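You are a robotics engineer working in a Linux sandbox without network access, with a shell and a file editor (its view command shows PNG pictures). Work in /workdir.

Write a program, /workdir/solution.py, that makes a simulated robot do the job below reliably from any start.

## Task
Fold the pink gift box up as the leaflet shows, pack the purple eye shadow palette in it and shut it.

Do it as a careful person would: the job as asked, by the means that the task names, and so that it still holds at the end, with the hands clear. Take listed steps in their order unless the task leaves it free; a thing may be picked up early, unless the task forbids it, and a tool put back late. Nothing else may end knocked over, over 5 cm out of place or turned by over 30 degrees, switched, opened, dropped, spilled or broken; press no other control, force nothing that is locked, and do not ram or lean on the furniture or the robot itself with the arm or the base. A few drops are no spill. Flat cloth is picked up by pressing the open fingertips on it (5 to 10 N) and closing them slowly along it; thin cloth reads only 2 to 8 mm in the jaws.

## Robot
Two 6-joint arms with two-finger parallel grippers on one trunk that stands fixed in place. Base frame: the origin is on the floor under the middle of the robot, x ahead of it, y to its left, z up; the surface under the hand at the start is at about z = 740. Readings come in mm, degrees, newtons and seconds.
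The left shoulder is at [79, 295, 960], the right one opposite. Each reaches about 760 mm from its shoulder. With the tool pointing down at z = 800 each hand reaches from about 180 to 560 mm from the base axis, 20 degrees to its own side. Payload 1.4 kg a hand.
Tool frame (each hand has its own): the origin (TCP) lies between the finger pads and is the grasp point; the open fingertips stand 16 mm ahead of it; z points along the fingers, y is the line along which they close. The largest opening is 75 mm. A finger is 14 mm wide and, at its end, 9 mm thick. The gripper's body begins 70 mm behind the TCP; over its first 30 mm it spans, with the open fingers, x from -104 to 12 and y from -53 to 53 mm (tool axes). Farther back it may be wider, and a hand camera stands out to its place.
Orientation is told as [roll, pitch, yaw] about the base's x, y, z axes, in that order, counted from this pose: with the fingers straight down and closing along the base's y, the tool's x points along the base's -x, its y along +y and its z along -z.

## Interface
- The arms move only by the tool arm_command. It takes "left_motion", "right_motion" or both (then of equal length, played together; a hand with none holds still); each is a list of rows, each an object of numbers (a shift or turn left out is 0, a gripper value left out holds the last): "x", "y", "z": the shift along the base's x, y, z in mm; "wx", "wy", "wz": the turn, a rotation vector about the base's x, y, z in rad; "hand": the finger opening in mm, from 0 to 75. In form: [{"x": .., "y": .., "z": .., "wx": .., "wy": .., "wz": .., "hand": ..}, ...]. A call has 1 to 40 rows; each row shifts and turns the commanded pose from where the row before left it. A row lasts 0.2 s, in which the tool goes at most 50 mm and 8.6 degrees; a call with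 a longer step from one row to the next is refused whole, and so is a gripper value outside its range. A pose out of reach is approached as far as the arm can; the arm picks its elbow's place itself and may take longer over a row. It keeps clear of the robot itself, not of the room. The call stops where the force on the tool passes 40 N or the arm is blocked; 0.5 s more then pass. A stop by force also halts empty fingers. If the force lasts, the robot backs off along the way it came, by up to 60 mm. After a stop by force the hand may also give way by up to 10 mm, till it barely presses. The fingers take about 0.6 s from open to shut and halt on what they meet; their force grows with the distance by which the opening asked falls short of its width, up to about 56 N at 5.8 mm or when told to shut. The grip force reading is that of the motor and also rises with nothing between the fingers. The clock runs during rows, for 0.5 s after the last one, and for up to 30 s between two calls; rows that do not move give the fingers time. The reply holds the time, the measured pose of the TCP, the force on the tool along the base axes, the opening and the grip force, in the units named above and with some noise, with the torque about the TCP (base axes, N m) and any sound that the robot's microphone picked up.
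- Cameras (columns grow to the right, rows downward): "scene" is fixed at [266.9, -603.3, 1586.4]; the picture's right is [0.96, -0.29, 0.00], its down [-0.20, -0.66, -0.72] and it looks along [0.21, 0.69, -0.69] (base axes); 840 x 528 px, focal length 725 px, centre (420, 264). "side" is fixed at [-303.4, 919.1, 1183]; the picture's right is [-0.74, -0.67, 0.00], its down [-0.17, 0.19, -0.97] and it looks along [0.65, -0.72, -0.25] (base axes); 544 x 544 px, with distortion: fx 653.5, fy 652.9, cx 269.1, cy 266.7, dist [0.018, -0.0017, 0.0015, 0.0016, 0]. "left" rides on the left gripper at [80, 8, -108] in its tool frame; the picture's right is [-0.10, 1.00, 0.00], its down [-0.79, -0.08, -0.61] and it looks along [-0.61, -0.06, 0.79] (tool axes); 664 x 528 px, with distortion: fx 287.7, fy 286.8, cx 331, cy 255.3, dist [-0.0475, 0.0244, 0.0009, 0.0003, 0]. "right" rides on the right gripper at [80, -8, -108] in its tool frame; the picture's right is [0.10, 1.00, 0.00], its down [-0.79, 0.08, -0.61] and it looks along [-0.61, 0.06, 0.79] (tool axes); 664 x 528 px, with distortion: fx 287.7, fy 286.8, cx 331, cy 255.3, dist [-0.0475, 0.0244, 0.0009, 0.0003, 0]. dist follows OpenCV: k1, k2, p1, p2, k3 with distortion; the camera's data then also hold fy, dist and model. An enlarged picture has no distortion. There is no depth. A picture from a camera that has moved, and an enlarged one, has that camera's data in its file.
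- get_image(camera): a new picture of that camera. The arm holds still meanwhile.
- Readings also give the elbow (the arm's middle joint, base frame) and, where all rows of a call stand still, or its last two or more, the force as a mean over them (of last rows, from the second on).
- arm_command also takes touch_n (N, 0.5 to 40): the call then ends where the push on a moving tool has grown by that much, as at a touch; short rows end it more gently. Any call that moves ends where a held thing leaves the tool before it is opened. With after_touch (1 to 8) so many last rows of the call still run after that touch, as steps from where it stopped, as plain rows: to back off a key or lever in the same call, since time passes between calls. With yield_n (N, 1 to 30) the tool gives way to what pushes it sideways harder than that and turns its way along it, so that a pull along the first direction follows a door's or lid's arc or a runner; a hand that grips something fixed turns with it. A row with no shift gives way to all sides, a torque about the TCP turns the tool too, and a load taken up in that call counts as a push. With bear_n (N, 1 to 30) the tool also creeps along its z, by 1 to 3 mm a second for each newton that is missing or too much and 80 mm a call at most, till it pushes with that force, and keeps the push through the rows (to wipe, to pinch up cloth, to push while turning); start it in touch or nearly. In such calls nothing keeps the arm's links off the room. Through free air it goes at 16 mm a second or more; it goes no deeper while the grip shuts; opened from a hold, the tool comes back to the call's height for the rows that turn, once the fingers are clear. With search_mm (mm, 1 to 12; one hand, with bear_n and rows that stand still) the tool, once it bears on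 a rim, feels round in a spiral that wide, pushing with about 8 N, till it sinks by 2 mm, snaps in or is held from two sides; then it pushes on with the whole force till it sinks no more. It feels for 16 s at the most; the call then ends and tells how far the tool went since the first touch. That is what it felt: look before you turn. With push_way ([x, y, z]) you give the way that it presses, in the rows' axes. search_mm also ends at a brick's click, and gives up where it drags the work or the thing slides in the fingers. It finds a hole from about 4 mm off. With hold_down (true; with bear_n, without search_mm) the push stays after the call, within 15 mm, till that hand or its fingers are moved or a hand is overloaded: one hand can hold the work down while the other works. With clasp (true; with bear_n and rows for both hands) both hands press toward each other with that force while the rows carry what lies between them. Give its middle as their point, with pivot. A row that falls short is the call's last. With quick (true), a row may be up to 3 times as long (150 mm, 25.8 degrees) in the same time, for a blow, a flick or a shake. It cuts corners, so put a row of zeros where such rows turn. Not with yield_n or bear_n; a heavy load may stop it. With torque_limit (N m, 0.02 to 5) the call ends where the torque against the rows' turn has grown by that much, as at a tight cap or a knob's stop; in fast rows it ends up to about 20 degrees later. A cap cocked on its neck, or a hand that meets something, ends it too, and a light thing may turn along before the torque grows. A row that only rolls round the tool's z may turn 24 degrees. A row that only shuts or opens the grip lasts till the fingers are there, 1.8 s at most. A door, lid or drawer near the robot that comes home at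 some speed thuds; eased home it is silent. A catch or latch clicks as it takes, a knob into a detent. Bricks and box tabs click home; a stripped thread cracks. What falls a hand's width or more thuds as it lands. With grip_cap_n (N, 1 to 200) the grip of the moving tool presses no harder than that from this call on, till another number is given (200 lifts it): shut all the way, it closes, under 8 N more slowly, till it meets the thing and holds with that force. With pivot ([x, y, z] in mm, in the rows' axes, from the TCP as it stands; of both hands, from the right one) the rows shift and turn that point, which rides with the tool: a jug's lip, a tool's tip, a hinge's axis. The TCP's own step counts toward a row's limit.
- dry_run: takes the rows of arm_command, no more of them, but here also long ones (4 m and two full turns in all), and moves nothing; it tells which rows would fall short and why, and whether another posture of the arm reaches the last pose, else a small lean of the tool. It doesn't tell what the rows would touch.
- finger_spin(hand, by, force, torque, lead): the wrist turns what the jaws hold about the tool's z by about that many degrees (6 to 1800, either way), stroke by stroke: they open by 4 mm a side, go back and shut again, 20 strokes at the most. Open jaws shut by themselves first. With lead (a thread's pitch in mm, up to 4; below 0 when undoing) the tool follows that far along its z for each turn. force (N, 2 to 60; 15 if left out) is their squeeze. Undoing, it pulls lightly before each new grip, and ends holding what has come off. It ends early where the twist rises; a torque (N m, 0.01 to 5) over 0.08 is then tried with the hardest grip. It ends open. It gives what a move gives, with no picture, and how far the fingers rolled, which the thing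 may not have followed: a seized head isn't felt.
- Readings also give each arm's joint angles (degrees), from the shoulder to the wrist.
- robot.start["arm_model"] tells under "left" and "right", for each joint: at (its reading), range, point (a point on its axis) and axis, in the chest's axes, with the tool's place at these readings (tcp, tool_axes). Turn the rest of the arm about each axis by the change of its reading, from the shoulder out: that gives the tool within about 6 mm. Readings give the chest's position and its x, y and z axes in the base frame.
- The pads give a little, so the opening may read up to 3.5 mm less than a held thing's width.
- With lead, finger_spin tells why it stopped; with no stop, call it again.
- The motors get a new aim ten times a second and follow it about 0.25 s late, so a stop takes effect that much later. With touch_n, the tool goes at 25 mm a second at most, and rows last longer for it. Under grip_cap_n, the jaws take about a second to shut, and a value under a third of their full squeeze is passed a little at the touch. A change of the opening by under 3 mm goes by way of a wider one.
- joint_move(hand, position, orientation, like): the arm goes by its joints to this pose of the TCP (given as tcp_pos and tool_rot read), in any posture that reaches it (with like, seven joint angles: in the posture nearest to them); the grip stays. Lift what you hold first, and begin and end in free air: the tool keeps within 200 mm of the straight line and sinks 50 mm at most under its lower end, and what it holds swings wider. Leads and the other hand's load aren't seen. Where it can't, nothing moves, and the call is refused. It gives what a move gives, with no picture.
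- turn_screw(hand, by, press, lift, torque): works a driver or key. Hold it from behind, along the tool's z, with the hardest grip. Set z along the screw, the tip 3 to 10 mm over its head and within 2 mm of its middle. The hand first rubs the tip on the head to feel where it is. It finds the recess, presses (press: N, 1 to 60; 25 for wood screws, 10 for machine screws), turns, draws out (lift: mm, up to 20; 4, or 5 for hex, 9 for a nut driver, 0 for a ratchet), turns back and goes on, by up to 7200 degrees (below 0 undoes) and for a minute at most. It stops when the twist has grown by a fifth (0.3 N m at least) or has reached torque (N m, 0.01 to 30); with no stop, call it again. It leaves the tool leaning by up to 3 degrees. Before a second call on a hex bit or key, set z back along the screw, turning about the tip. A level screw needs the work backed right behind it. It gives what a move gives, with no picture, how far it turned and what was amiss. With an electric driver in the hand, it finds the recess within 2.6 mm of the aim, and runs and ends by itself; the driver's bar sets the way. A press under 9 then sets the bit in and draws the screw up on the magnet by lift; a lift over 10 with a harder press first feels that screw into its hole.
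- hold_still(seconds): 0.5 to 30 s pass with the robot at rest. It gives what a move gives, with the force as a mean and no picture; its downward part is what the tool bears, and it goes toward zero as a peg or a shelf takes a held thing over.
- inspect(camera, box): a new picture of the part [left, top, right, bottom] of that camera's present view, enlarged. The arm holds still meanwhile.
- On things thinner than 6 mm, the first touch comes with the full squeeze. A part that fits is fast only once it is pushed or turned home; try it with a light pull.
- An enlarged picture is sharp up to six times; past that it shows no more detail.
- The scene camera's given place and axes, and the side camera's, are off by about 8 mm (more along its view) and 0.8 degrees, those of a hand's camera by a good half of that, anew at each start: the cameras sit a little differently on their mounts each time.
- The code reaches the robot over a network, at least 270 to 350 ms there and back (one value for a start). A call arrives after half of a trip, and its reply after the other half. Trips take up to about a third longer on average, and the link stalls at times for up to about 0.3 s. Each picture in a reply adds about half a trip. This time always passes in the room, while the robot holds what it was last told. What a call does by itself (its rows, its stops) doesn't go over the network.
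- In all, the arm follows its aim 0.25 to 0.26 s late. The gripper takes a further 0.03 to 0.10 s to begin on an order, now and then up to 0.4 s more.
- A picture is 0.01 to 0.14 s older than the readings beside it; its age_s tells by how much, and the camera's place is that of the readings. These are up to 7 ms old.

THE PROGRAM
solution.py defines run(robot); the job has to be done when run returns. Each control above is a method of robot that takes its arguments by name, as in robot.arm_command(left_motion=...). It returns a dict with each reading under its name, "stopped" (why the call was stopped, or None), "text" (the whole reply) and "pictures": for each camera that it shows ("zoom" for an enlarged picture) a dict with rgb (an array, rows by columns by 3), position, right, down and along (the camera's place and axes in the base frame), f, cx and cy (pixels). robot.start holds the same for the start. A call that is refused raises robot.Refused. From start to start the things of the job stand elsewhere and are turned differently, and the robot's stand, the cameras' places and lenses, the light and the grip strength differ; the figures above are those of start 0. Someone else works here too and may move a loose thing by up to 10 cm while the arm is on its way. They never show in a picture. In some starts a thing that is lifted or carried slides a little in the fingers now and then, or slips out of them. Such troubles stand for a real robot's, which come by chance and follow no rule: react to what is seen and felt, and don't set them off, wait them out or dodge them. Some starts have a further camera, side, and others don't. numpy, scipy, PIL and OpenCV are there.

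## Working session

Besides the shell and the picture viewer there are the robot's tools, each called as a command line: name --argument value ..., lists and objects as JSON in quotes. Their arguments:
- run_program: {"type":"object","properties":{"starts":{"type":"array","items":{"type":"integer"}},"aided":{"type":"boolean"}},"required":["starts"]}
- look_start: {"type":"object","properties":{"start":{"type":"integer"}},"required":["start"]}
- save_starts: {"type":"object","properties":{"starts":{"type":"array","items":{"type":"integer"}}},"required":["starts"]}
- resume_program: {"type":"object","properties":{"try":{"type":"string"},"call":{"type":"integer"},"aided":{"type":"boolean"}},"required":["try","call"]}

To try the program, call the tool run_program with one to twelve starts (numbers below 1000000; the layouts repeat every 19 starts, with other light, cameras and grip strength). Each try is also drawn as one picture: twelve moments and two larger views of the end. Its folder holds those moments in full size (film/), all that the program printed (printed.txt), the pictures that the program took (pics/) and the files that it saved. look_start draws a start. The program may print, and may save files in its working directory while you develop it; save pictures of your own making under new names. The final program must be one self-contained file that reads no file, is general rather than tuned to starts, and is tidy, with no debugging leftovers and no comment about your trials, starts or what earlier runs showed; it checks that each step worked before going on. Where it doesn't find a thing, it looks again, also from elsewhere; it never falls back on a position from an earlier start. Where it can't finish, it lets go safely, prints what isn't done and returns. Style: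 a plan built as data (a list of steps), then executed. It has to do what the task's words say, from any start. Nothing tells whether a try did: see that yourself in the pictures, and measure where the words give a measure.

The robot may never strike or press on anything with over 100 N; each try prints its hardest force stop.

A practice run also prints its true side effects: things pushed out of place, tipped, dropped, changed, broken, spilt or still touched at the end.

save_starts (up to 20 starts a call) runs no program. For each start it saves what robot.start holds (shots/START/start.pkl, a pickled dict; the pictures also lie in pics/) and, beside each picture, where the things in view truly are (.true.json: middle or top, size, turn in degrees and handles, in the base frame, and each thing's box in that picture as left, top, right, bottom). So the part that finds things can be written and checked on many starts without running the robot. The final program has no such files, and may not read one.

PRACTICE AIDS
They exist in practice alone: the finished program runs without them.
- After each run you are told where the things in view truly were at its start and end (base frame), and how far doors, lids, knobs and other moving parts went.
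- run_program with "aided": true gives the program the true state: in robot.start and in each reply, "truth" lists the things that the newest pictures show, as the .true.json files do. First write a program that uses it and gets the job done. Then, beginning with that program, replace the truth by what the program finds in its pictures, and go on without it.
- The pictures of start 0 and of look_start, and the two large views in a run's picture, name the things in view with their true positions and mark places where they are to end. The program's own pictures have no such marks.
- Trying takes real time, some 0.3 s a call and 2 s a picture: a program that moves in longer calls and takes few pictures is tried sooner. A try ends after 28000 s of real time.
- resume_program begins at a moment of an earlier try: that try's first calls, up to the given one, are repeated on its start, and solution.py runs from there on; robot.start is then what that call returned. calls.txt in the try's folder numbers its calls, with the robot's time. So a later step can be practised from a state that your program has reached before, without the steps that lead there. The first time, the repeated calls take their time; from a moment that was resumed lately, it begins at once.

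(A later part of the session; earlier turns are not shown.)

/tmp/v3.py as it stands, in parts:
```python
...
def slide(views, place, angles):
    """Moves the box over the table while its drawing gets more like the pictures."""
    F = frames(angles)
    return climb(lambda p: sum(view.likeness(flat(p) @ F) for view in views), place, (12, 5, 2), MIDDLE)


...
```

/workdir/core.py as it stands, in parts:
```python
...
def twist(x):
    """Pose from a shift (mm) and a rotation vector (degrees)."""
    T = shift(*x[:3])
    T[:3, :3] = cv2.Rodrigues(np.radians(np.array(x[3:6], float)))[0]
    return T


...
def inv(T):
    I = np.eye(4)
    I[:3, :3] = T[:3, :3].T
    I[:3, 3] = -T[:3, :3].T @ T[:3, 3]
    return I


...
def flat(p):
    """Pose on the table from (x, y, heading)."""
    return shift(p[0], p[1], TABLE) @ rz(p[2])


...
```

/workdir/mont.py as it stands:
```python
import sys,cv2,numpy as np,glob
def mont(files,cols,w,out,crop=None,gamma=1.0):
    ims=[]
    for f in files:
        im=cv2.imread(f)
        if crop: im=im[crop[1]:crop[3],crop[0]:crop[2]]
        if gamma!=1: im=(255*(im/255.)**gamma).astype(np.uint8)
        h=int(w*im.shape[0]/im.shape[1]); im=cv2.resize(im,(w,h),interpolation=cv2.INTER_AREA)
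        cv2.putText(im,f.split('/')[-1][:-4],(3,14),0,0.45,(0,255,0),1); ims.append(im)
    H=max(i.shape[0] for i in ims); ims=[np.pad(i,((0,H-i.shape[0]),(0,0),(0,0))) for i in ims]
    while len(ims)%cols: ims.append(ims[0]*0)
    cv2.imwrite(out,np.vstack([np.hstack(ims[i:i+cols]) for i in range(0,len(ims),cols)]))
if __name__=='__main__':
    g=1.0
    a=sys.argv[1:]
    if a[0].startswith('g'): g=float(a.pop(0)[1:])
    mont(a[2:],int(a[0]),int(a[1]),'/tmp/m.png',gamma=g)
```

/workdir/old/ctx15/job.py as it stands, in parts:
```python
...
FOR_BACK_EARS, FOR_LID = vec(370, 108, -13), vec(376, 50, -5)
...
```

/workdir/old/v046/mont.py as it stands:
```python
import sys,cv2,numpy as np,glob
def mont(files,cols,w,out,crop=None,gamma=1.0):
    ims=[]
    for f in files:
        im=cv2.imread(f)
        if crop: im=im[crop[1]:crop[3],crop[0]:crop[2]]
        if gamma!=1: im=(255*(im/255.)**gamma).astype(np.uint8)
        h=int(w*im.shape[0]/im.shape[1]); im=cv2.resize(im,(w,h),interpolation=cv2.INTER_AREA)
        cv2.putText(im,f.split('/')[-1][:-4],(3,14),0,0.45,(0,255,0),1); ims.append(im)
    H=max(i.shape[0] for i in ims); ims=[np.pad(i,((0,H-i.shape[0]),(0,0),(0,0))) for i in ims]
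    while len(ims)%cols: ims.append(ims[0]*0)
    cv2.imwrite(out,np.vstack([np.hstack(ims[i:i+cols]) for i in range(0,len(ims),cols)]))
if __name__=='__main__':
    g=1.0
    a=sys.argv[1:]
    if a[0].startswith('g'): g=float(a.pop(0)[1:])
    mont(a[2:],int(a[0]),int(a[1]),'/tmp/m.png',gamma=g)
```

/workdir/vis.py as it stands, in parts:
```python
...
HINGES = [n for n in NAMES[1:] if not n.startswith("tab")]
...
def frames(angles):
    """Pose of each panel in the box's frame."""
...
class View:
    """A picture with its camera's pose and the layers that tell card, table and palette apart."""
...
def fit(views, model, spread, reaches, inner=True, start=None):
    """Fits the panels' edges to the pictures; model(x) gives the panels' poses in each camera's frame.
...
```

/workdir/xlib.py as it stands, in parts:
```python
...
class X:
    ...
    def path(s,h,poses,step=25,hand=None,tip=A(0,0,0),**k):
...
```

```bash
cd /workdir && for s in 218 220; do ls runs/061_start$s/pics | grep zoom.png | sed 's/_zoom.png//' | awk 'NR%2==1' | tr '\n' ' '; echo; done; P=runs/061_start219/pics; python mont.py 4 440 $P/330_zoom.png $P/345_zoom.png $P/356_zoom.png $P/368_zoom.png $P/331_zoom.png $P/346_zoom.png $P/357_zoom.png $P/369_zoom.png
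```

```text
080 105 107 109 129 142 154 166 178 190 202 213 225 237 249 265 277 289 301 313 325 337 350 361 385 396 414 424 443 451 470 480 489 502 517 529 541 554 568 581 590 592 611 634 
066 092 094 096 110 123 135 149 161 172 184 196 211 225 237 249 261 272 284 293 308 319 330 354 366 381 393 408 419 434 448 457 459 480 503 
```

View /tmp/m.png

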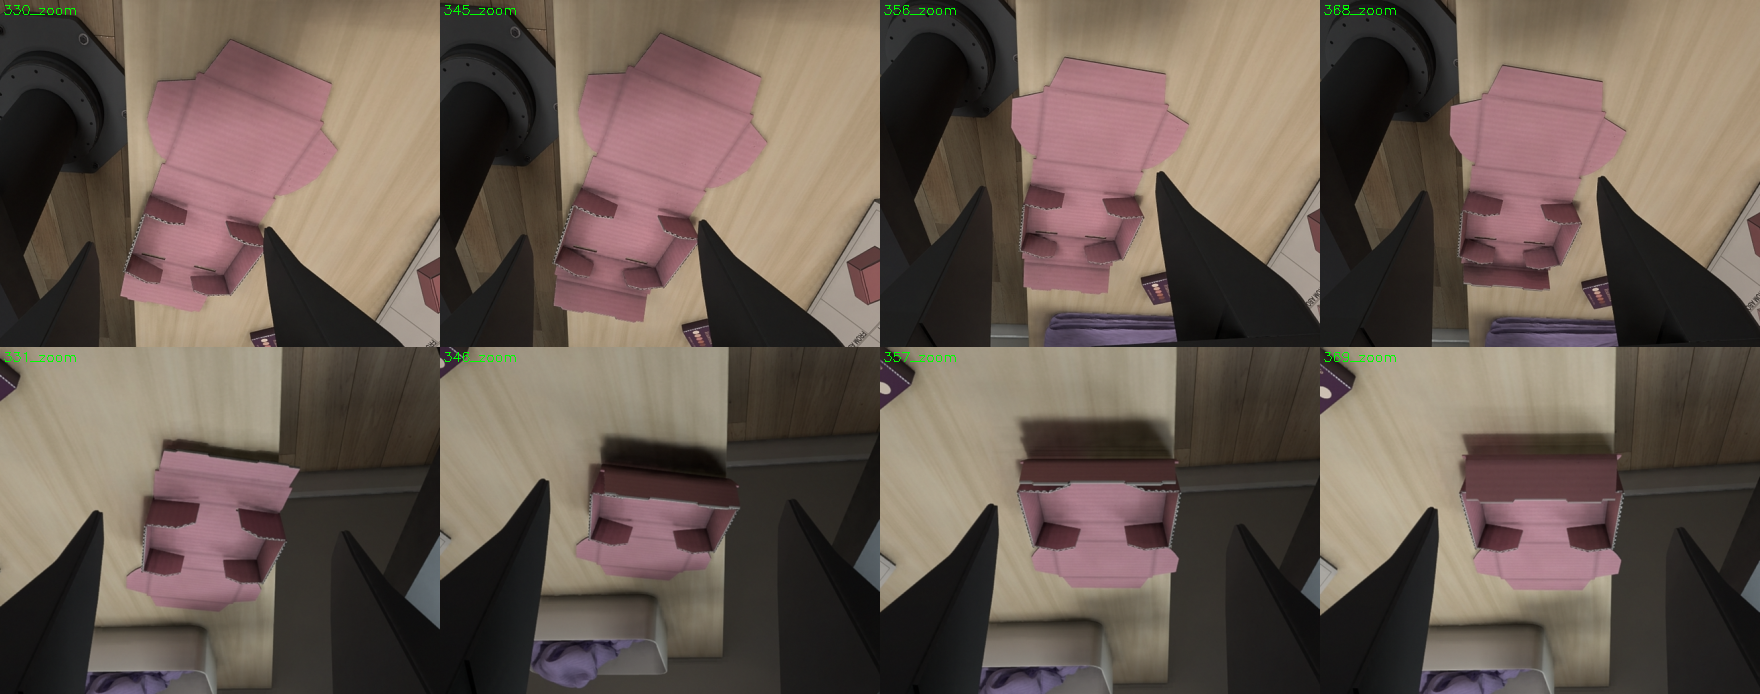

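```bash
cd /workdir && export OMP_NUM_THREADS=1 && sed -n 100,131p vis.py && grep -n "^def " vis.py track.py && grep -n "def track" -A42 track.py && grep -n "def curled" -A8 *.py | head -12; cat runs/061_start219/pics/331_zoom.json; for f in runs/0[56]*/say.txt; do grep -A3 "step crease the top" $f | grep -E "pinch|bent" | head -2 | sed 's/.*\(pinch\|bent\)/\1/' | sed 's/tilt.*w /w /' | tr '\n' ' '; echo $f | cut -c6-17; done
```

```text
class View:
    """A picture with its camera's pose and the layers that tell card, table and palette apart."""
    COARSE = 3

    def __init__(self, picture):
        self.f, self.c = vec(picture["f"], picture.get("fy", picture["f"])), vec(picture["cx"], picture["cy"])
        self.rgb = picture["rgb"]
        if "dist" in picture:
            K = np.array([(self.f[0], 0, self.c[0]), (0, self.f[1], self.c[1]), (0, 0, 1)])
            self.rgb = cv2.undistort(self.rgb, K, vec(*picture["dist"]))
        u, _, v = np.linalg.svd(np.array([picture["right"], picture["down"], picture["along"]], float).T)
        self.pose = shift(*picture["position"])
        self.pose[:3, :3] = u @ v
        smooth = cv2.GaussianBlur(np.float32(self.rgb), (0, 0), 0.7)
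        red, green, blue = np.moveaxis(np.log(smooth + 6), -1, 0)
        self.magenta, self.warmth, self.peak = red + blue - 2 * green, red - blue, smooth.max(2)
        self.light = (red + green + blue) / 3
        pink = np.clip((self.magenta - 0.14) / 0.2, -1, 1)
        sure = np.maximum(ramp(self.peak, 45, 70), ramp(self.magenta, 0.25, 0.35)) * ramp(self.warmth, 0.02, 0.1)
        self.pink = pink * np.where(pink > 0, sure, ramp(self.peak, 60, 85))
        table = (self.pink <= np.percentile(self.pink, 20) + 0.1)
        self.table_magenta, self.table_light = np.median(self.magenta[table]), np.percentile(self.light[table], 70)
        over = self.magenta - self.table_magenta
        card = ramp(over, 0.28, 0.4) * sure - ramp(over, 0.2, 0.08) * ramp(self.peak, 40, 65)
        h, w = np.array(pink.shape) // self.COARSE
        self.card, small = (cv2.resize(np.float32(layer[:h * self.COARSE, :w * self.COARSE]), (w, h), interpolation=cv2.INTER_AREA)
                            for layer in (card, self.light))
        self.shade = small - self.table_light + 2.7
        self.steps = [np.clip(step / 0.25, -1, 1) for step in (small[2:] - small[:-2], small[:, 2:] - small[:, :-2])]

    def project(self, P):
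vis.py:8:def _panels():
vis.py:42:def frames(angles):
vis.py:55:def faces(F):
vis.py:61:def _bounds(outline):
vis.py:67:def _rim(step=4):
vis.py:83:def cast(F, rays):
vis.py:97:def sample(layer, uv):
vis.py:206:def fit(views, model, spread, reaches, inner=True, start=None):
track.py:9:def from_above(view, layer, z=TABLE + 2):
track.py:16:def rim_of(place, half):
track.py:21:def match(plan, outlines, size):
track.py:30:def summit(scores):
track.py:35:def climb(merit, place, sizes, centre=(0, 0, 0)):
track.py:49:def search_table(views, angles, count=1):
track.py:64:def slide(views, place, angles):
track.py:70:def curled(curl):
track.py:76:def swing(views, place, angles, expected, moved):
track.py:105:def refine(views, place, angles, moved):
track.py:122:def silhouette(view, outlines):
track.py:130:def agreement(views, place, angles):
track.py:141:def track(views, place, expected, moved):
track.py:153:def align(view, place, spread, reaches):
141:def track(views, place, expected, moved):
142-    """How well the box can be fitted to the pictures from a guess, with its place and angles."""
143-    angles = expected
144-    for _ in range(3):
145-        place = slide(views, place, angles)[1]
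146-        before, angles = angles, swing(views, place, angles, expected, moved)
147-        if max(abs(angles[name] - before[name]) for name in HINGES) < 10:
148-            break
149-    place, angles = refine(views, place, angles, moved)
150-    return agreement(views, place, angles), place, angles
151-
152-
153-def align(view, place, spread, reaches):
154-    """The correction of a camera's pose that a picture of the flat blank asks for, with its covariance."""
155-    F = inv(view.pose) @ flat(place) @ frames({})
156-    x, covariance, miss = fit([view], lambda x: [inv(twist(x)) @ F], np.repeat(spread, 3), reaches, inner=False)
157-    good = len(miss) > 50 and np.mean(np.minimum(miss ** 2, 4)) < 0.5
158-    return (twist(x), covariance) if good else (None, None)
159-
160-
161-class TableView:
162-    """What a wide picture shows of the palette and of the bare table, by colours measured against the table's."""
163-
164-    def __init__(self, view, into_box=False):
165-        self.view = view
166-        plans = [from_above(view, layer) for layer in (view.magenta, view.warmth, view.light, view.peak)]
167-        (left, right), (low, high) = (np.reshape(WORKPLACE, (2, 2)) - AREA[:2]).T // CELL
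168-        magenta, warmth, light, peak = (plan[low:high, left:right] for plan in plans)
169-        table = (magenta < 0.1) & (warmth > 0.05) & (peak > max(70, 0.55 * np.percentile(peak, 97)))
170-        self.sees_table = table.sum() > 50
171-        usual = [np.median(layer[table]) if self.sees_table else 0 for layer in (magenta, warmth, light)]
172-        magenta, warmth, light = view.magenta - usual[0], view.warmth - usual[1], view.light - usual[2]
173-        self.purple = ramp(magenta, 0.12, 0.25) * ramp(warmth, 0.1, 0.02) * ramp(warmth, -0.34, -0.27)
174-        self.purple *= ramp(light + 2 * warmth, -0.6, -0.8) * ramp(light, -0.25, -0.45) * ramp(view.peak, 15, 30)
175-        wood = (np.abs(magenta) < 0.1) & (np.abs(warmth) < 0.11)
176-        self.ground = (wood & (np.abs(light) < 0.6)) | ((view.pink > 0) & (light > -0.5))
177-        self.shadow = wood & (light > -1.3) & (light < 0)
178-        self.coloured = (magenta > 0.1) & (view.peak > 50)
179-        if into_box:
180-            self.purple *= ramp(warmth, -0.02, -0.1)
181-            self.shadow |= (view.pink > 0) & (warmth > -0.04)
182-
183-    def covered(self, place, floor=0):
solution.py:642:def curled(curl):
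solution.py-643-    """How the two creases of the top strip share the inner wall's turn."""
solution.py-644-    top = np.interp(curl, (0, 20, 62, 125, 180), (0, 5, 53, 57, 88))
solution.py-645-    return {"top": top, "inner": curl - top}
solution.py-646-
solution.py-647-
solution.py-648-def swing(views, place, angles, expected, moved):
solution.py-649-    """Tries the creases at other angles; those that were not worked on need strong evidence to change."""
solution.py-650-    B, angles = flat(place), dict(angles)
--
track.py:70:def curled(curl):
track.py-71-    """How the two creases of the top strip share the inner wall's turn."""
{"position": [311.3, -374.8, 1090.5], "right": [-0.986, 0.1666, -0.0037], "down": [0.0757, 0.4671, 0.881], "along": [0.1486, 0.8684, -0.4732], "f": 700.2, "cx": 310.8, "cy": 349.1, "age_s": 0.066}pinch [28. -8. 30.] w 2.5 g 56 inner=3.3 top=15.1 front=44.5 bent 118 [ 52. -11.  14.] w 1.9 g 56 inner=9.4 top=92.7 front=24.8 050_start58/
pinch [28. -5. 33.] w 2.5 g 54 inner=8.6 top=8.4 front=47.9 bent 118 [52. -9. 17.] w 2.1 g 54 inner=12.2 top=89.0 front=24.7 050_start60/
pinch [29. -8. 32.] w 2.3 g 54 inner=10.6 top=9.5 front=46.3 bent 118 [ 56. -11.  14.] w 2.2 g 54 inner=10.0 top=96.6 front=21.3 050_start62/
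pinch [28. -7. 32.] w 2.4 g 51 inner=3.2 top=13.0 front=48.3 bent 118 [ 50. -10.  15.] w 2.1 g 51 inner=10.9 top=91.0 front=25.3 050_start64/
pinch [26. -7. 33.] w 6.4 g 14 inner=24.4 top=9.1 front=54.8 bent 118 [47. -9. 13.] w 3.5 g 51 inner=41.6 top=70.4 front=17.1 050_start65/
pinch [24. -7. 35.] w 2.5 g 45 inner=2.3 top=9.6 front=53.1 bent 118 [46. -9. 14.] w 2.2 g 43 inner=5.3 top=98.1 front=24.7 050_start67/
pinch [29. -9. 33.] w 2.0 g 55 inner=6.1 top=9.1 front=48.6 bent 118 [ 57. -12.  15.] w 2.3 g 55 inner=8.1 top=94.1 front=25.2 050_start68/
pinch [28. -5. 34.] w 2.1 g 55 inner=5.3 top=9.7 front=48.7 bent 118 [52. -9. 17.] w 1.9 g 55 inner=6.1 top=95.4 front=24.8 050_start70/
pinch [29. -7. 32.] w 2.3 g 52 inner=7.6 top=9.7 front=48.4 bent 118 [ 50. -10.  15.] w 2.3 g 53 inner=11.9 top=90.1 front=25.0 050_start71/
pinch [23. -6. 35.] w 2.4 g 60 inner=1.7 top=7.6 front=54.8 bent 118 [ 47. -10.  13.] w 2.0 g 60 inner=3.0 top=99.3 front=24.3 050_start72/
pinch [ 30. -10.  32.] w 2.4 g 54 inner=8.7 top=9.1 front=47.2 bent 118 [ 56. -13.  15.] w 2.0 g 54 inner=10.8 top=91.1 front=25.6 050_start74/
pinch [27. -8. 34.] w 2.2 g 59 inner=6.2 top=10.4 front=49.3 bent 118 [ 54. -11.  16.] w 1.9 g 59 inner=11.2 top=92.3 front=24.4 050_start75/
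pinch [22. -6. 34.] w 2.3 g 51 inner=1.5 top=7.6 front=58.0 bent 118 [46. -7. 16.] w 2.1 g 51 inner=7.5 top=95.4 front=24.1 054_start103
pinch [27. -8. 33.] w 2.2 g 55 inner=6.6 top=8.4 front=50.0 bent 118 [ 53. -13.  16.] w 1.9 g 55 inner=7.5 top=94.7 front=25.3 054_start108
pinch [27. -7. 33.] w 2.2 g 56 inner=2.7 top=14.1 front=49.4 bent 118 [51. -9. 16.] w 1.9 g 56 inner=7.9 top=94.2 front=24.5 054_start114
pinch [28. -8. 33.] w 2.5 g 50 inner=3.7 top=12.2 front=48.9 bent 118 [ 52. -12.  13.] w 2.2 g 50 inner=9.6 top=93.3 front=25.7 054_start116
pinch [30. -4. 33.] w 2.0 g 54 inner=5.0 top=10.7 front=48.3 bent 118 [ 55. -11.  16.] w 2.3 g 54 inner=9.6 top=92.6 front=24.1 054_start117
pinch [27. -6. 33.] w 2.2 g 53 inner=0.5 top=12.5 front=51.8 bent 118 [48. -8. 13.] w 2.2 g 53 inner=3.4 top=100.8 front=22.1 054_start118
pinch [27. -6. 32.] w 2.6 g 54 inner=1.9 top=12.2 front=50.8 bent 118 [46. -7. 13.] w 2.0 g 54 inner=4.5 top=98.0 front=24.7 054_start119
pinch [ 31. -12.  32.] w 2.5 g 56 inner=12.7 top=8.2 front=44.7 bent 118 [ 58. -15.  12.] w 2.2 g 56 inner=11.7 top=98.6 front=20.9 054_start120
pinch [28. -9. 28.] w 5.0 g 8 inner=17.0 top=4.7 front=48.7 bent 118 [47. -7. 14.] w 2.1 g 51 inner=8.0 top=96.1 front=24.5 055_start121
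pinch [29. -7. 33.] w 2.3 g 58 inner=8.1 top=10.1 front=48.2 bent 118 [ 56. -11.  15.] w 2.0 g 58 inner=7.7 top=96.5 front=22.6 055_start123
pinch [23. -6. 34.] w 2.1 g 60 inner=1.3 top=7.8 front=56.0 bent 118 [45. -9. 12.] w 2.1 g 60 inner=0.6 top=102.8 front=23.2 055_start124
pinch [30. -5. 33.] w 2.4 g 56 inner=8.8 top=8.1 front=49.1 bent 118 [55. -9. 15.] w 2.4 g 54 inner=18.0 top=90.9 front=15.1 055_start125
pinch [30. -8. 32.] w 2.1 g 60 inner=5.6 top=13.7 front=46.3 bent 118 [ 54. -11.  14.] w 1.8 g 60 inner=7.3 top=96.6 front=23.9 055_start126
pinch [25. -5. 33.] w 2.4 g 52 inner=2.1 top=9.6 front=52.7 bent 118 [48. -8. 14.] w 1.8 g 53 inner=5.4 top=97.8 front=23.9 055_start128
pinch [29. -9. 33.] w 2.2 g 60 inner=7.6 top=9.2 front=48.7 bent 118 [ 59. -13.  16.] w 2.1 g 60 inner=7.2 top=96.5 front=23.5 055_start129
pinch [27. -8. 33.] w 2.4 g 54 inner=1.0 top=12.4 front=52.0 bent 118 [ 48. -10.  11.] w 2.0 g 54 inner=2.0 top=101.0 front=24.7 055_start131
056_start134
056_start138
056_start139
056_start141
056_start143
056_start148
pinch [27. -9. 32.] w 2.2 g 56 inner=1.7 top=12.2 front=50.8 bent 118 [49. -9. 14.] w 2.0 g 56 inner=3.7 top=100.0 front=24.3 057_start152
pinch [24. -7. 34.] w 2.5 g 50 inner=1.9 top=11.1 front=52.2 bent 118 [47. -9. 13.] w 2.1 g 50 inner=4.3 top=100.5 front=22.2 057_start154
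pinch [29. -8. 33.] w 2.3 g 54 inner=8.5 top=8.7 front=47.7 bent 118 [ 55. -12.  15.] w 2.2 g 54 inner=10.8 top=93.0 front=24.6 057_start155
pinch [26. -9. 33.] w 2.1 g 53 inner=3.4 top=11.2 front=51.1 bent 118 [ 48. -10.  14.] w 1.9 g 53 inner=9.2 top=93.0 front=26.1 057_start156
pinch [27. -9. 35.] w 2.2 g 58 inner=6.4 top=8.7 front=50.6 bent 118 [ 58. -14.  13.] w 1.9 g 59 inner=7.0 top=99.5 front=22.2 057_start161
pinch [ 24. -10.  29.] w 5.3 g 7 inner=12.7 top=6.3 front=51.2 bent 118 [44. -9. 13.] w 2.5 g 55 inner=11.3 top=93.9 front=25.5 057_start165
pinch [28. -8. 30.] w 2.5 g 58 inner=3.7 top=16.4 front=46.8 bent 118 [47. -9. 14.] w 2.1 g 58 inner=9.7 top=92.6 front=25.3 057_start168
pinch [28. -7. 34.] w 2.3 g 59 inner=2.6 top=10.8 front=51.1 bent 118 [ 53. -13.  13.] w 2.0 g 59 inner=8.9 top=93.4 front=25.9 057_start170
pinch [26. -9. 33.] w 2.1 g 56 inner=6.7 top=8.0 front=50.9 bent 118 [ 51. -10.  14.] w 2.4 g 56 inner=12.1 top=90.9 front=25.1 058_start171
pinch [28. -7. 33.] w 2.3 g 56 inner=5.5 top=11.7 front=48.4 bent 118 [ 51. -10.  15.] w 2.2 g 56 inner=12.4 top=90.3 front=25.3 058_start172
pinch [27. -8. 33.] w 2.4 g 50 inner=6.2 top=8.3 front=49.6 bent 118 [53. -8. 15.] w 2.0 g 50 inner=11.4 top=90.8 front=24.8 058_start173
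pinch [29. -8. 31.] w 2.4 g 54 inner=10.5 top=9.5 front=46.3 bent 118 [ 53. -10.  16.] w 2.0 g 54 inner=9.8 top=92.4 front=24.5 058_start174
pinch [28. -8. 31.] w 2.3 g 53 inner=2.1 top=14.8 front=48.3 bent 118 [50. -8. 15.] w 2.0 g 53 inner=5.9 top=96.9 front=24.3 058_start175
pinch [29. -7. 34.] w 2.3 g 54 inner=8.0 top=9.8 front=49.7 bent 118 [51. -9. 14.] w 2.1 g 53 inner=12.2 top=90.3 front=24.7 058_start176
058_start177
pinch [27. -7. 32.] w 2.4 g 51 inner=7.8 top=9.9 front=48.2 bent 118 [ 52. -10.  15.] w 2.3 g 51 inner=9.8 top=93.1 front=24.2 058_start178
pinch [26. -7. 34.] w 2.3 g 51 inner=2.2 top=7.9 front=54.0 bent 118 [46. -9. 14.] w 1.8 g 51 inner=5.4 top=98.0 front=23.9 058_start179
pinch [28. -7. 34.] w 2.3 g 58 inner=4.4 top=9.6 front=51.4 bent 118 [51. -8. 16.] w 1.9 g 58 inner=10.9 top=91.8 front=24.7 058_start180
pinch [ 30. -10.  31.] w 2.4 g 60 inner=10.4 top=11.4 front=45.1 bent 118 [ 54. -12.  14.] w 2.1 g 60 inner=11.2 top=91.6 front=25.5 058_start181
pinch [26. -8. 33.] w 2.2 g 55 inner=1.8 top=12.7 front=52.0 bent 118 [48. -8. 14.] w 1.9 g 55 inner=5.4 top=97.8 front=23.7 058_start182
pinch [29. -7. 33.] w 2.5 g 50 inner=7.6 top=10.8 front=47.2 bent 118 [53. -9. 15.] w 2.4 g 50 inner=9.8 top=92.7 front=25.0 060_start211
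060_start212
pinch [29. -8. 31.] w 2.6 g 53 inner=11.2 top=8.6 front=46.3 bent 118 [ 50. -11.  14.] w 2.2 g 53 inner=12.5 top=90.2 front=24.9 060_start213
pinch [27. -6. 32.] w 2.3 g 54 inner=2.5 top=12.5 front=50.3 bent 118 [51. -7. 14.] w 2.0 g 54 inner=7.5 top=94.6 front=24.5 060_start214
```

```bash
cd /workdir && export OMP_NUM_THREADS=1 && sed -n 169,224p vis.py && sed -n 105,121p track.py
```

```text
    def edges(self, F, reach, inner=True):
        """Finds the panels' visible edges in the picture: rim points, their normals and how far out along these they lie."""
        P = np.einsum("nij,nj->ni", F[RIM_PANEL], RIM)
        uv = self.project(P)
        k = np.nonzero((P[:, 2] > 15) & (uv > 4).all(1) & (uv < np.array(self.pink.shape[::-1]) - 5).all(1))[0]
        if not len(k):
            return k, uv[k], P[k, 2]
        uv, depth = uv[k], P[k, 2]
        along = self.project(P[k] + 0.1 * np.einsum("nij,nj->ni", F[RIM_PANEL[k]], RIM_WAY[k])) - uv
        normal = along[:, ::-1] * (1, -1) / (np.linalg.norm(along, axis=1)[:, None] + 1e-9)
        probes = uv + vec(-3, -0.15, 0.15, 3)[:, None, None] * normal
        far, hit = (a.reshape(4, -1) for a in cast(F, self.rays(probes.reshape(-1, 2))))
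        shade = self.shades(F)[hit]
        shown = np.abs(far[1:3].min(0) - depth) < 3
        outline = shown & ((hit[0] < 0) == (hit[1] < 0)) & ((hit[2] < 0) == (hit[3] < 0)) & ((hit[1] < 0) != (hit[2] < 0))
        border = inner & (hit >= 0).all(0) & shown & (hit[1] != hit[2]) & (np.abs(shade[0] - shade[3]) > 0.2)
        normal[np.where(outline, hit[0] < 0, shade[0] < shade[3])] *= -1
        keep = outline | border
        k, uv, normal, outline = k[keep], uv[keep], normal[keep], outline[keep, None]
        if not len(k):
            return k, uv, depth[keep]
        out = np.arange(-reach - 3, reach + 3.1, 0.5)
        line = uv[:, None] + out[:, None] * normal[:, None]
        pink = sample(self.pink, line)
        profile = np.where(outline, pink, sample(self.light, line))
        before, after, inside, outside = (np.lib.stride_tricks.sliding_window_view(a, 6, 1).mean(2)[:, part]
                                        for a in (profile, pink) for part in (np.s_[:-7], np.s_[7:]))
        clear = np.where(outline, (before > 0.35) & (after < -0.35), (before - after > 0.12) & (inside > 0) & (outside > 0))
        merit = np.where(clear, (before - after) * np.where(outline, 1, 3) - 0.3 * np.abs(out[6:-6]) / reach, -9)
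        best = merit.argmax(1) + 6
        near = np.take_along_axis(profile, best[:, None] + np.arange(-5, 6), 1)
        high, low = near[:, :3].max(1)[:, None], near[:, -3:].min(1)[:, None]
        offset = out[best] - 2.75 + 0.5 * np.clip((near - low) / (high - low + 1e-6), 0, 1).sum(1)
        found = clear.any(1)
        return k[found], normal[found], ((uv * normal).sum(1) + offset)[found]


def fit(views, model, spread, reaches, inner=True, start=None):
    """Fits the panels' edges to the pictures; model(x) gives the panels' poses in each camera's frame.

    Returns x, its covariance and what each edge point misses, in pixels."""
    x = np.zeros(len(spread)) if start is None else start
    for reach in reaches:
        found = [view.edges(faces(F), reach, inner) for view, F in zip(views, model(x))]
        def misses(x):
            return np.concatenate([(view.project(np.einsum("nij,nj->ni", faces(F)[RIM_PANEL[k]], RIM[k])) * normal).sum(1) - offset
                                   for view, F, (k, normal, offset) in zip(views, model(x), found)])
        miss = misses(x)
        J = np.array([misses(x + step) - miss for step in np.diag(spread) / 100]).T * 100
        for i in range(4):
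            scale = max(0.8, reach / (2 + 2 * i))
            weight = 1 / (1 + (miss / scale) ** 2) / max(1.5, scale) ** 2
            H = J.T @ (J * weight[:, None]) + np.eye(len(x))
            x = x - spread * np.linalg.solve(H, J.T @ (weight * miss) + x / spread)
            miss = misses(x)
    return x, np.linalg.inv(H) * np.outer(spread, spread), miss
def refine(views, place, angles, moved):
    """Fits the place, and the angles of the creases that have been bent, to the pictures' edges."""
    eyes = [inv(view.pose) for view in views]
    loose = [name for name in HINGES if name != "top" and (name in moved or angles[name])]

    def state(x):
        return place + x[:3], {**angles, **{name: angles[name] + change for name, change in zip(loose, x[3:])}}

    def model(x):
        shifted, turned = state(x)
        F, nods = flat(shifted) @ frames(turned), x[3 + len(loose):].reshape(-1, 2)
        return [twist(np.r_[0, 0, 0, nod, 0]) @ eye @ F for eye, nod in zip(eyes, nods)]

    spread = np.r_[4, 4, 2, [3 if name in moved else 1.5 for name in loose], [0.05] * 2 * len(views)]
    return state(fit(views, model, spread, (7, 4, 3))[0])
```

```bash
cd /workdir && export OMP_NUM_THREADS=1 && cat > /tmp/nipfit.py <<'E'
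import sys,json; sys.path.insert(0,'/workdir')
from job import *
np.set_printoptions(suppress=True,precision=1,linewidth=170)
def load(d,n):
    p=json.load(open('%s/pics/%03d_zoom.json'%(d,n))); p['rgb']=cv2.imread('%s/pics/%03d_zoom.png'%(d,n))[...,::-1].copy(); return View(p)
def go(d,n,front,top,inner):
    views=[load(d,n),load(d,n+1)]
    A=dict.fromkeys(HINGES,0.); A.update(sideL=78,sideR=77,fearL=77,fearR=77,bearL=88,bearR=88,front=front,top=top,inner=inner)
    for v in views:
        place=FOR_LID.copy()
        for _ in range(2): place=slide([v],place,A)[1]
        v.pose=flat(FOR_LID)@inv(flat(place))@v.pose
    names=['front','top','inner','sideL','sideR','fearL','fearR','bearL','bearR']
    out=[]
    for t0 in (top,8) if top>20 else (top,):
        A0=dict(A,top=t0,inner=top+inner-t0)
        def model(x):
            F=flat(FOR_LID)@frames({**A0,**{k:A0[k]+c for k,c in zip(names,x[12:])}})
            return [twist(x[6*i:6*i+6])@inv(v.pose)@F for i,v in enumerate(views)]
        x,C,m=fit(views,model,np.r_[np.tile(np.repeat((12.,3.),3),2),8,25,25,[4]*6],(20,12,7,4,3,3))
        out.append('f%.0f t%.0f i%.0f (sd %.0f) miss %.2f n%d'%(*[A0[k]+c for k,c in zip(names[:3],x[12:])],C[13,13]**.5,np.mean(np.minimum(m**2,4)),len(m)))
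    print(d,n,' | '.join(out),flush=True)
go('runs/061_start219',356,48,4,14); go('runs/061_start219',368,36,52,14); go('runs/061_start219',392,50,35,68)
go('runs/061_start218',349+1,48,4,14); go('runs/061_start218',361,36,52,14)
go('runs/061_start220',319,48,4,14); go('runs/061_start220',330,36,52,14)
E
python /tmp/nipfit.py
```

```text
runs/061_start219 356 f47 t-14 i35 (sd 10) miss 0.84 n789
runs/061_start219 368 f36 t50 i16 (sd 14) miss 0.43 n651 | f39 t17 i50 (sd 16) miss 0.43 n651
runs/061_start219 392 f45 t63 i26 (sd 7) miss 0.50 n619 | f45 t56 i36 (sd 2) miss 0.54 n683
runs/061_start218 350 f44 t4 i18 (sd 10) miss 0.65 n715
runs/061_start218 361 f33 t55 i15 (sd 14) miss 0.46 n710 | f36 t24 i46 (sd 15) miss 0.46 n709
runs/061_start220 319 f50 t-8 i21 (sd 11) miss 0.55 n766
runs/061_start220 330 f37 t51 i11 (sd 14) miss 0.48 n708 | f40 t14 i48 (sd 16) miss 0.46 n703
```

```bash
cd /workdir; ls runs/061_start215 runs/061_start215/film; ls runs/061_start215/pics | grep -v json | tail -42 | tr '\n' ' '; cat runs/061_start215/printed.txt; cat stub.py
```

```text
runs/061_start215:
calls.txt
film
film.png
pics
printed.txt
solution.py

runs/061_start215/film:
00_0s.png
01_46s.png
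02_89s.png
03_147s.png
04_220s.png
05_358s.png
06_504s.png
07_739s.png
08_869s.png
09_1073s.png
10_1259s.png
11_1539s.png
328_zoom.png 340_zoom.png 341_zoom.png 354_zoom.png 355_zoom.png 377_zoom.png 378_zoom.png 389_zoom.png 390_zoom.png 406_zoom.png 407_zoom.png 416_zoom.png 417_zoom.png 431_zoom.png 432_zoom.png 442_zoom.png 443_zoom.png 455_zoom.png 456_zoom.png 467_zoom.png 468_zoom.png 478_zoom.png 479_zoom.png 494_zoom.png 495_zoom.png 504_zoom.png 505_zoom.png 506_zoom.png 507_zoom.png 508_right.png 513_right.png 527_zoom.png 528_zoom.png 529_right.png 550_zoom.png 551_zoom.png 578_zoom.png 579_zoom.png 603_zoom.png 604_zoom.png 627_zoom.png 628_zoom.png Stopped, because it did not work in 4 tries. Not done: shut the lid.
import sys; sys.path.insert(0,'/workdir')
from dev import *
@session
def run(job):
    execute(job,PLAN)
```

```bash
cd /workdir && ls && wc -l *.py && cat job.py
```

```text
__pycache__
build.py
core.py
dev.py
feas.py
ghost.py
hands.py
job.py
lab.py
labjob.py
mont.py
old
pics
resume.txt
runs
see.py
shots
skills.py
solution.py
start0
stub.py
track.py
vdata.py
vdata2.py
vis.py
xlib.py
    19 build.py
   338 core.py
   105 dev.py
    23 feas.py
    36 ghost.py
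   208 hands.py
   167 job.py
   141 lab.py
    12 labjob.py
    17 mont.py
   155 see.py
   563 skills.py
  1838 solution.py
     5 stub.py
   211 track.py
    26 vdata.py
     9 vdata2.py
   224 vis.py
    74 xlib.py
  4171 total
from skills import *


def clearance(place):
    """How far a palette that lies so stays from all the places that the blank will cover."""
    P = rim_of(place, PALETTE)
    distances = [np.linalg.norm(P - CENTRE, axis=1).min() - 205]
    for box in (FOR_FRONT_EARS, FOR_BACK_EARS, FOR_LID):
        out = np.abs((P - box[:2]) @ rz(box[2])[:2, :2] - (0, 43)) - (82, 194)
        distances.append(np.where(out.max(1) > 0, np.linalg.norm(out.clip(0), axis=1), out.max(1)).min())
    return min(distances)


class Job(Folder):
    """The steps that need a choice, and the tests of whether a step is done."""

    def __init__(self, body, eyes):
        super().__init__(body, eyes)
        self.measured = self.squeezed = self.laid = False
        self.first_side, self.presses = None, 0

    def look(self, palette=False):
        self.search(self.eyes.find_box if self.measured else self.eyes.find_blank, "the box")
        if palette:
            self.search(self.eyes.find_palette, "the palette")
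        self.show("LOOK")

    def at(self, place):
        return np.linalg.norm((self.eyes.box - place)[:2]) < 18 and abs(wrap(self.eyes.box[2] - place[2])) < 6

    def centred(self):
        return np.linalg.norm(self.eyes.middle() - CENTRE) < 30

    def measure(self):
        self.measure_arms()
        self.measured = True

    def palette_clear(self):
        return clearance(self.eyes.palette) > 4 and self.can_carry(self.eyes.palette, FOR_LID, 20)

    def park_palette(self):
        """Lays the palette on bare table that the blank will not need, within easy reach."""
        now, options = self.eyes.palette, []
        if not self.can_carry(now, now, 30):
            return self.free_palette()
        for place in np.array(list(product(range(330, 580, 10), range(-260, -30, 10), range(0, 180, 20))), float):
            room = min(clearance(place), self.eyes.room_for(place))
            options.append((min(room, 35) - np.linalg.norm((place - now)[:2]) / 50, room, place))
        options.sort(key=first, reverse=True)
        for least, lean in ((12, 10), (12, 20), (6, 20)):
            for _, room, place in options:
                if room > least and self.can_carry(place, FOR_LID, lean, 8) and self.can_carry(now, place, 30):
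                    self.show("park", place, room)
                    return self.move_palette(place)
        self.free_palette()

    def far_side(self):
        """The side that lies further from the robot at first: the table is sure to be under it."""
        self.first_side = self.first_side or max(("sideL", "sideR"), key=lambda name: self.hinge(name)[0, 3])
        return self.first_side

    def front_rolled(self):
        return self.eyes.angles["front"] > 80 and self.eyes.curl() > 160

    def front_locked(self):
        """The tabs were heard to click home or, as a click can go unheard, were squeezed and pressed many times over."""
        return self.front_rolled() and not self.squeezed and self.presses >= (1 if self.body.clicks else 6)

    def lock_front(self):
        """Does what the front wall needs next: rolling over, pressing home, or squeezing once more."""
        press, self.squeezed = self.squeezed and self.front_rolled(), False
        if press:
            self.press_front()
            self.presses += 1
            self.eyes.angles.update(fearL=90, fearR=90)
            return
        if self.eyes.angles["front"] < 75:
            self.roll()
        else:
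            self.squeeze_front()
        self.squeezed = True

    def pack(self):
        self.laid = False
        self.laid = self.centre_palette() if self.eyes.palette_in_box() else self.move_palette(self.eyes.box, CARD)

    def packed(self):
        return self.laid and self.eyes.palette_in_box()

    def shut(self):
        return self.eyes.angles["back"] > 80 and self.eyes.angles["back"] + self.eyes.angles["lid"] > 176


Step = namedtuple("Step", "what act done tries place palette", defaults=(None, False))


def bent(name, least):
    return lambda job: job.eyes.angles[name] >= least


def bending(what, act, name, least, tries, place, **options):
    """A step that bends one part till it stays at the least angle."""
    return Step(what, lambda job: act(job, name, **options), bent(name, least), tries, place)


PLAN = [
    Step("slide the blank to the middle", Job.drag, Job.centred, 6),
    Step("measure the arms", Job.measure, lambda job: job.measured, 3),
    Step("put the palette aside", Job.park_palette, Job.palette_clear, 6, palette=True),
    Step("fold the first side up", lambda job: job.fold_side(job.far_side()), lambda job: bent(job.far_side(), 76)(job), 20),
    bending("fold the left side up", Job.fold_side, "sideL", 76, 20, FOR_SIDES),
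    bending("fold the right side up", Job.fold_side, "sideR", 76, 20, FOR_SIDES),
    bending("turn the left front ear in", Job.turn_ear, "fearL", 70, 4, FOR_FRONT_EARS, to=135),
    bending("turn the right front ear in", Job.turn_ear, "fearR", 70, 4, FOR_FRONT_EARS, to=135),
    bending("turn the left back ear in", Job.turn_ear, "bearL", 84, 4, FOR_BACK_EARS, to=156),
    bending("turn the right back ear in", Job.turn_ear, "bearR", 84, 4, FOR_BACK_EARS, to=156),
    Step("lift the inner wall", Job.lift_inner, lambda job: job.eyes.curl() >= 11, 12, FOR_BACK_EARS),
    Step("raise the front wall", Job.shovel, bent("front", 28), 3, FOR_BACK_EARS),
    Step("crease the top of the front wall", Job.nip, lambda job: job.eyes.curl() >= 48, 3, FOR_LID),
    Step("roll the front wall over the ears and click it home", Job.lock_front, Job.front_locked, 18, FOR_LID),
    Step("stand the back wall up", Job.stand_back, bent("back", 42), 5, FOR_LID),
    bending("fold the right wing in", Job.turn_wing, "wingR", 86, 5, FOR_RIGHT_WING),
    bending("fold the left wing in", Job.turn_wing, "wingL", 86, 5, FOR_LEFT_WING),
    Step("fold the flap in", Job.turn_flap, bent("flap", 56), 5, FOR_LID),
    Step("pack the palette", Job.pack, Job.packed, 6, palette=True),
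    Step("shut the lid", Job.shut_lid, Job.shut, 4),
]


def carry_out(job, step):
    """Tries a step till a look shows that it is done, first bringing the box to where the arms can do it."""
    tries = moves = 0
    if job.eyes.box is None or step.palette:
        job.look(step.palette)
    while not step.done(job):
        if tries == step.tries or moves == 10:
            raise Trouble("it did not work in %d tries" % tries)
        try:
            if step.place is None or job.at(step.place):
                tries += 1
                job.show("step", step.what)
                step.act(job)
            else:
                moves += 1
                job.show("move", step.place)
                job.repose(step.place)
        except (Trouble, job.body.robot.Refused) as trouble:
            print("%s: %s" % (step.what, trouble))
            job.show("TROUBLE", trouble)
            job.let_go()
        job.look(step.palette)


def execute(job, plan):
    for number, step in enumerate(plan):
        try:
            carry_out(job, step)
        except (Trouble, job.body.robot.Refused) as trouble:
            job.let_go()
            print("Stopped, because %s. Not done: %s." % (trouble, "; ".join(left.what for left in plan[number:])))
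            return
    print("The box is folded, the palette is in it and the lid is shut.")


def run(robot):
    body = Body(robot)
    execute(Job(body, Eyes(body)), PLAN)
```

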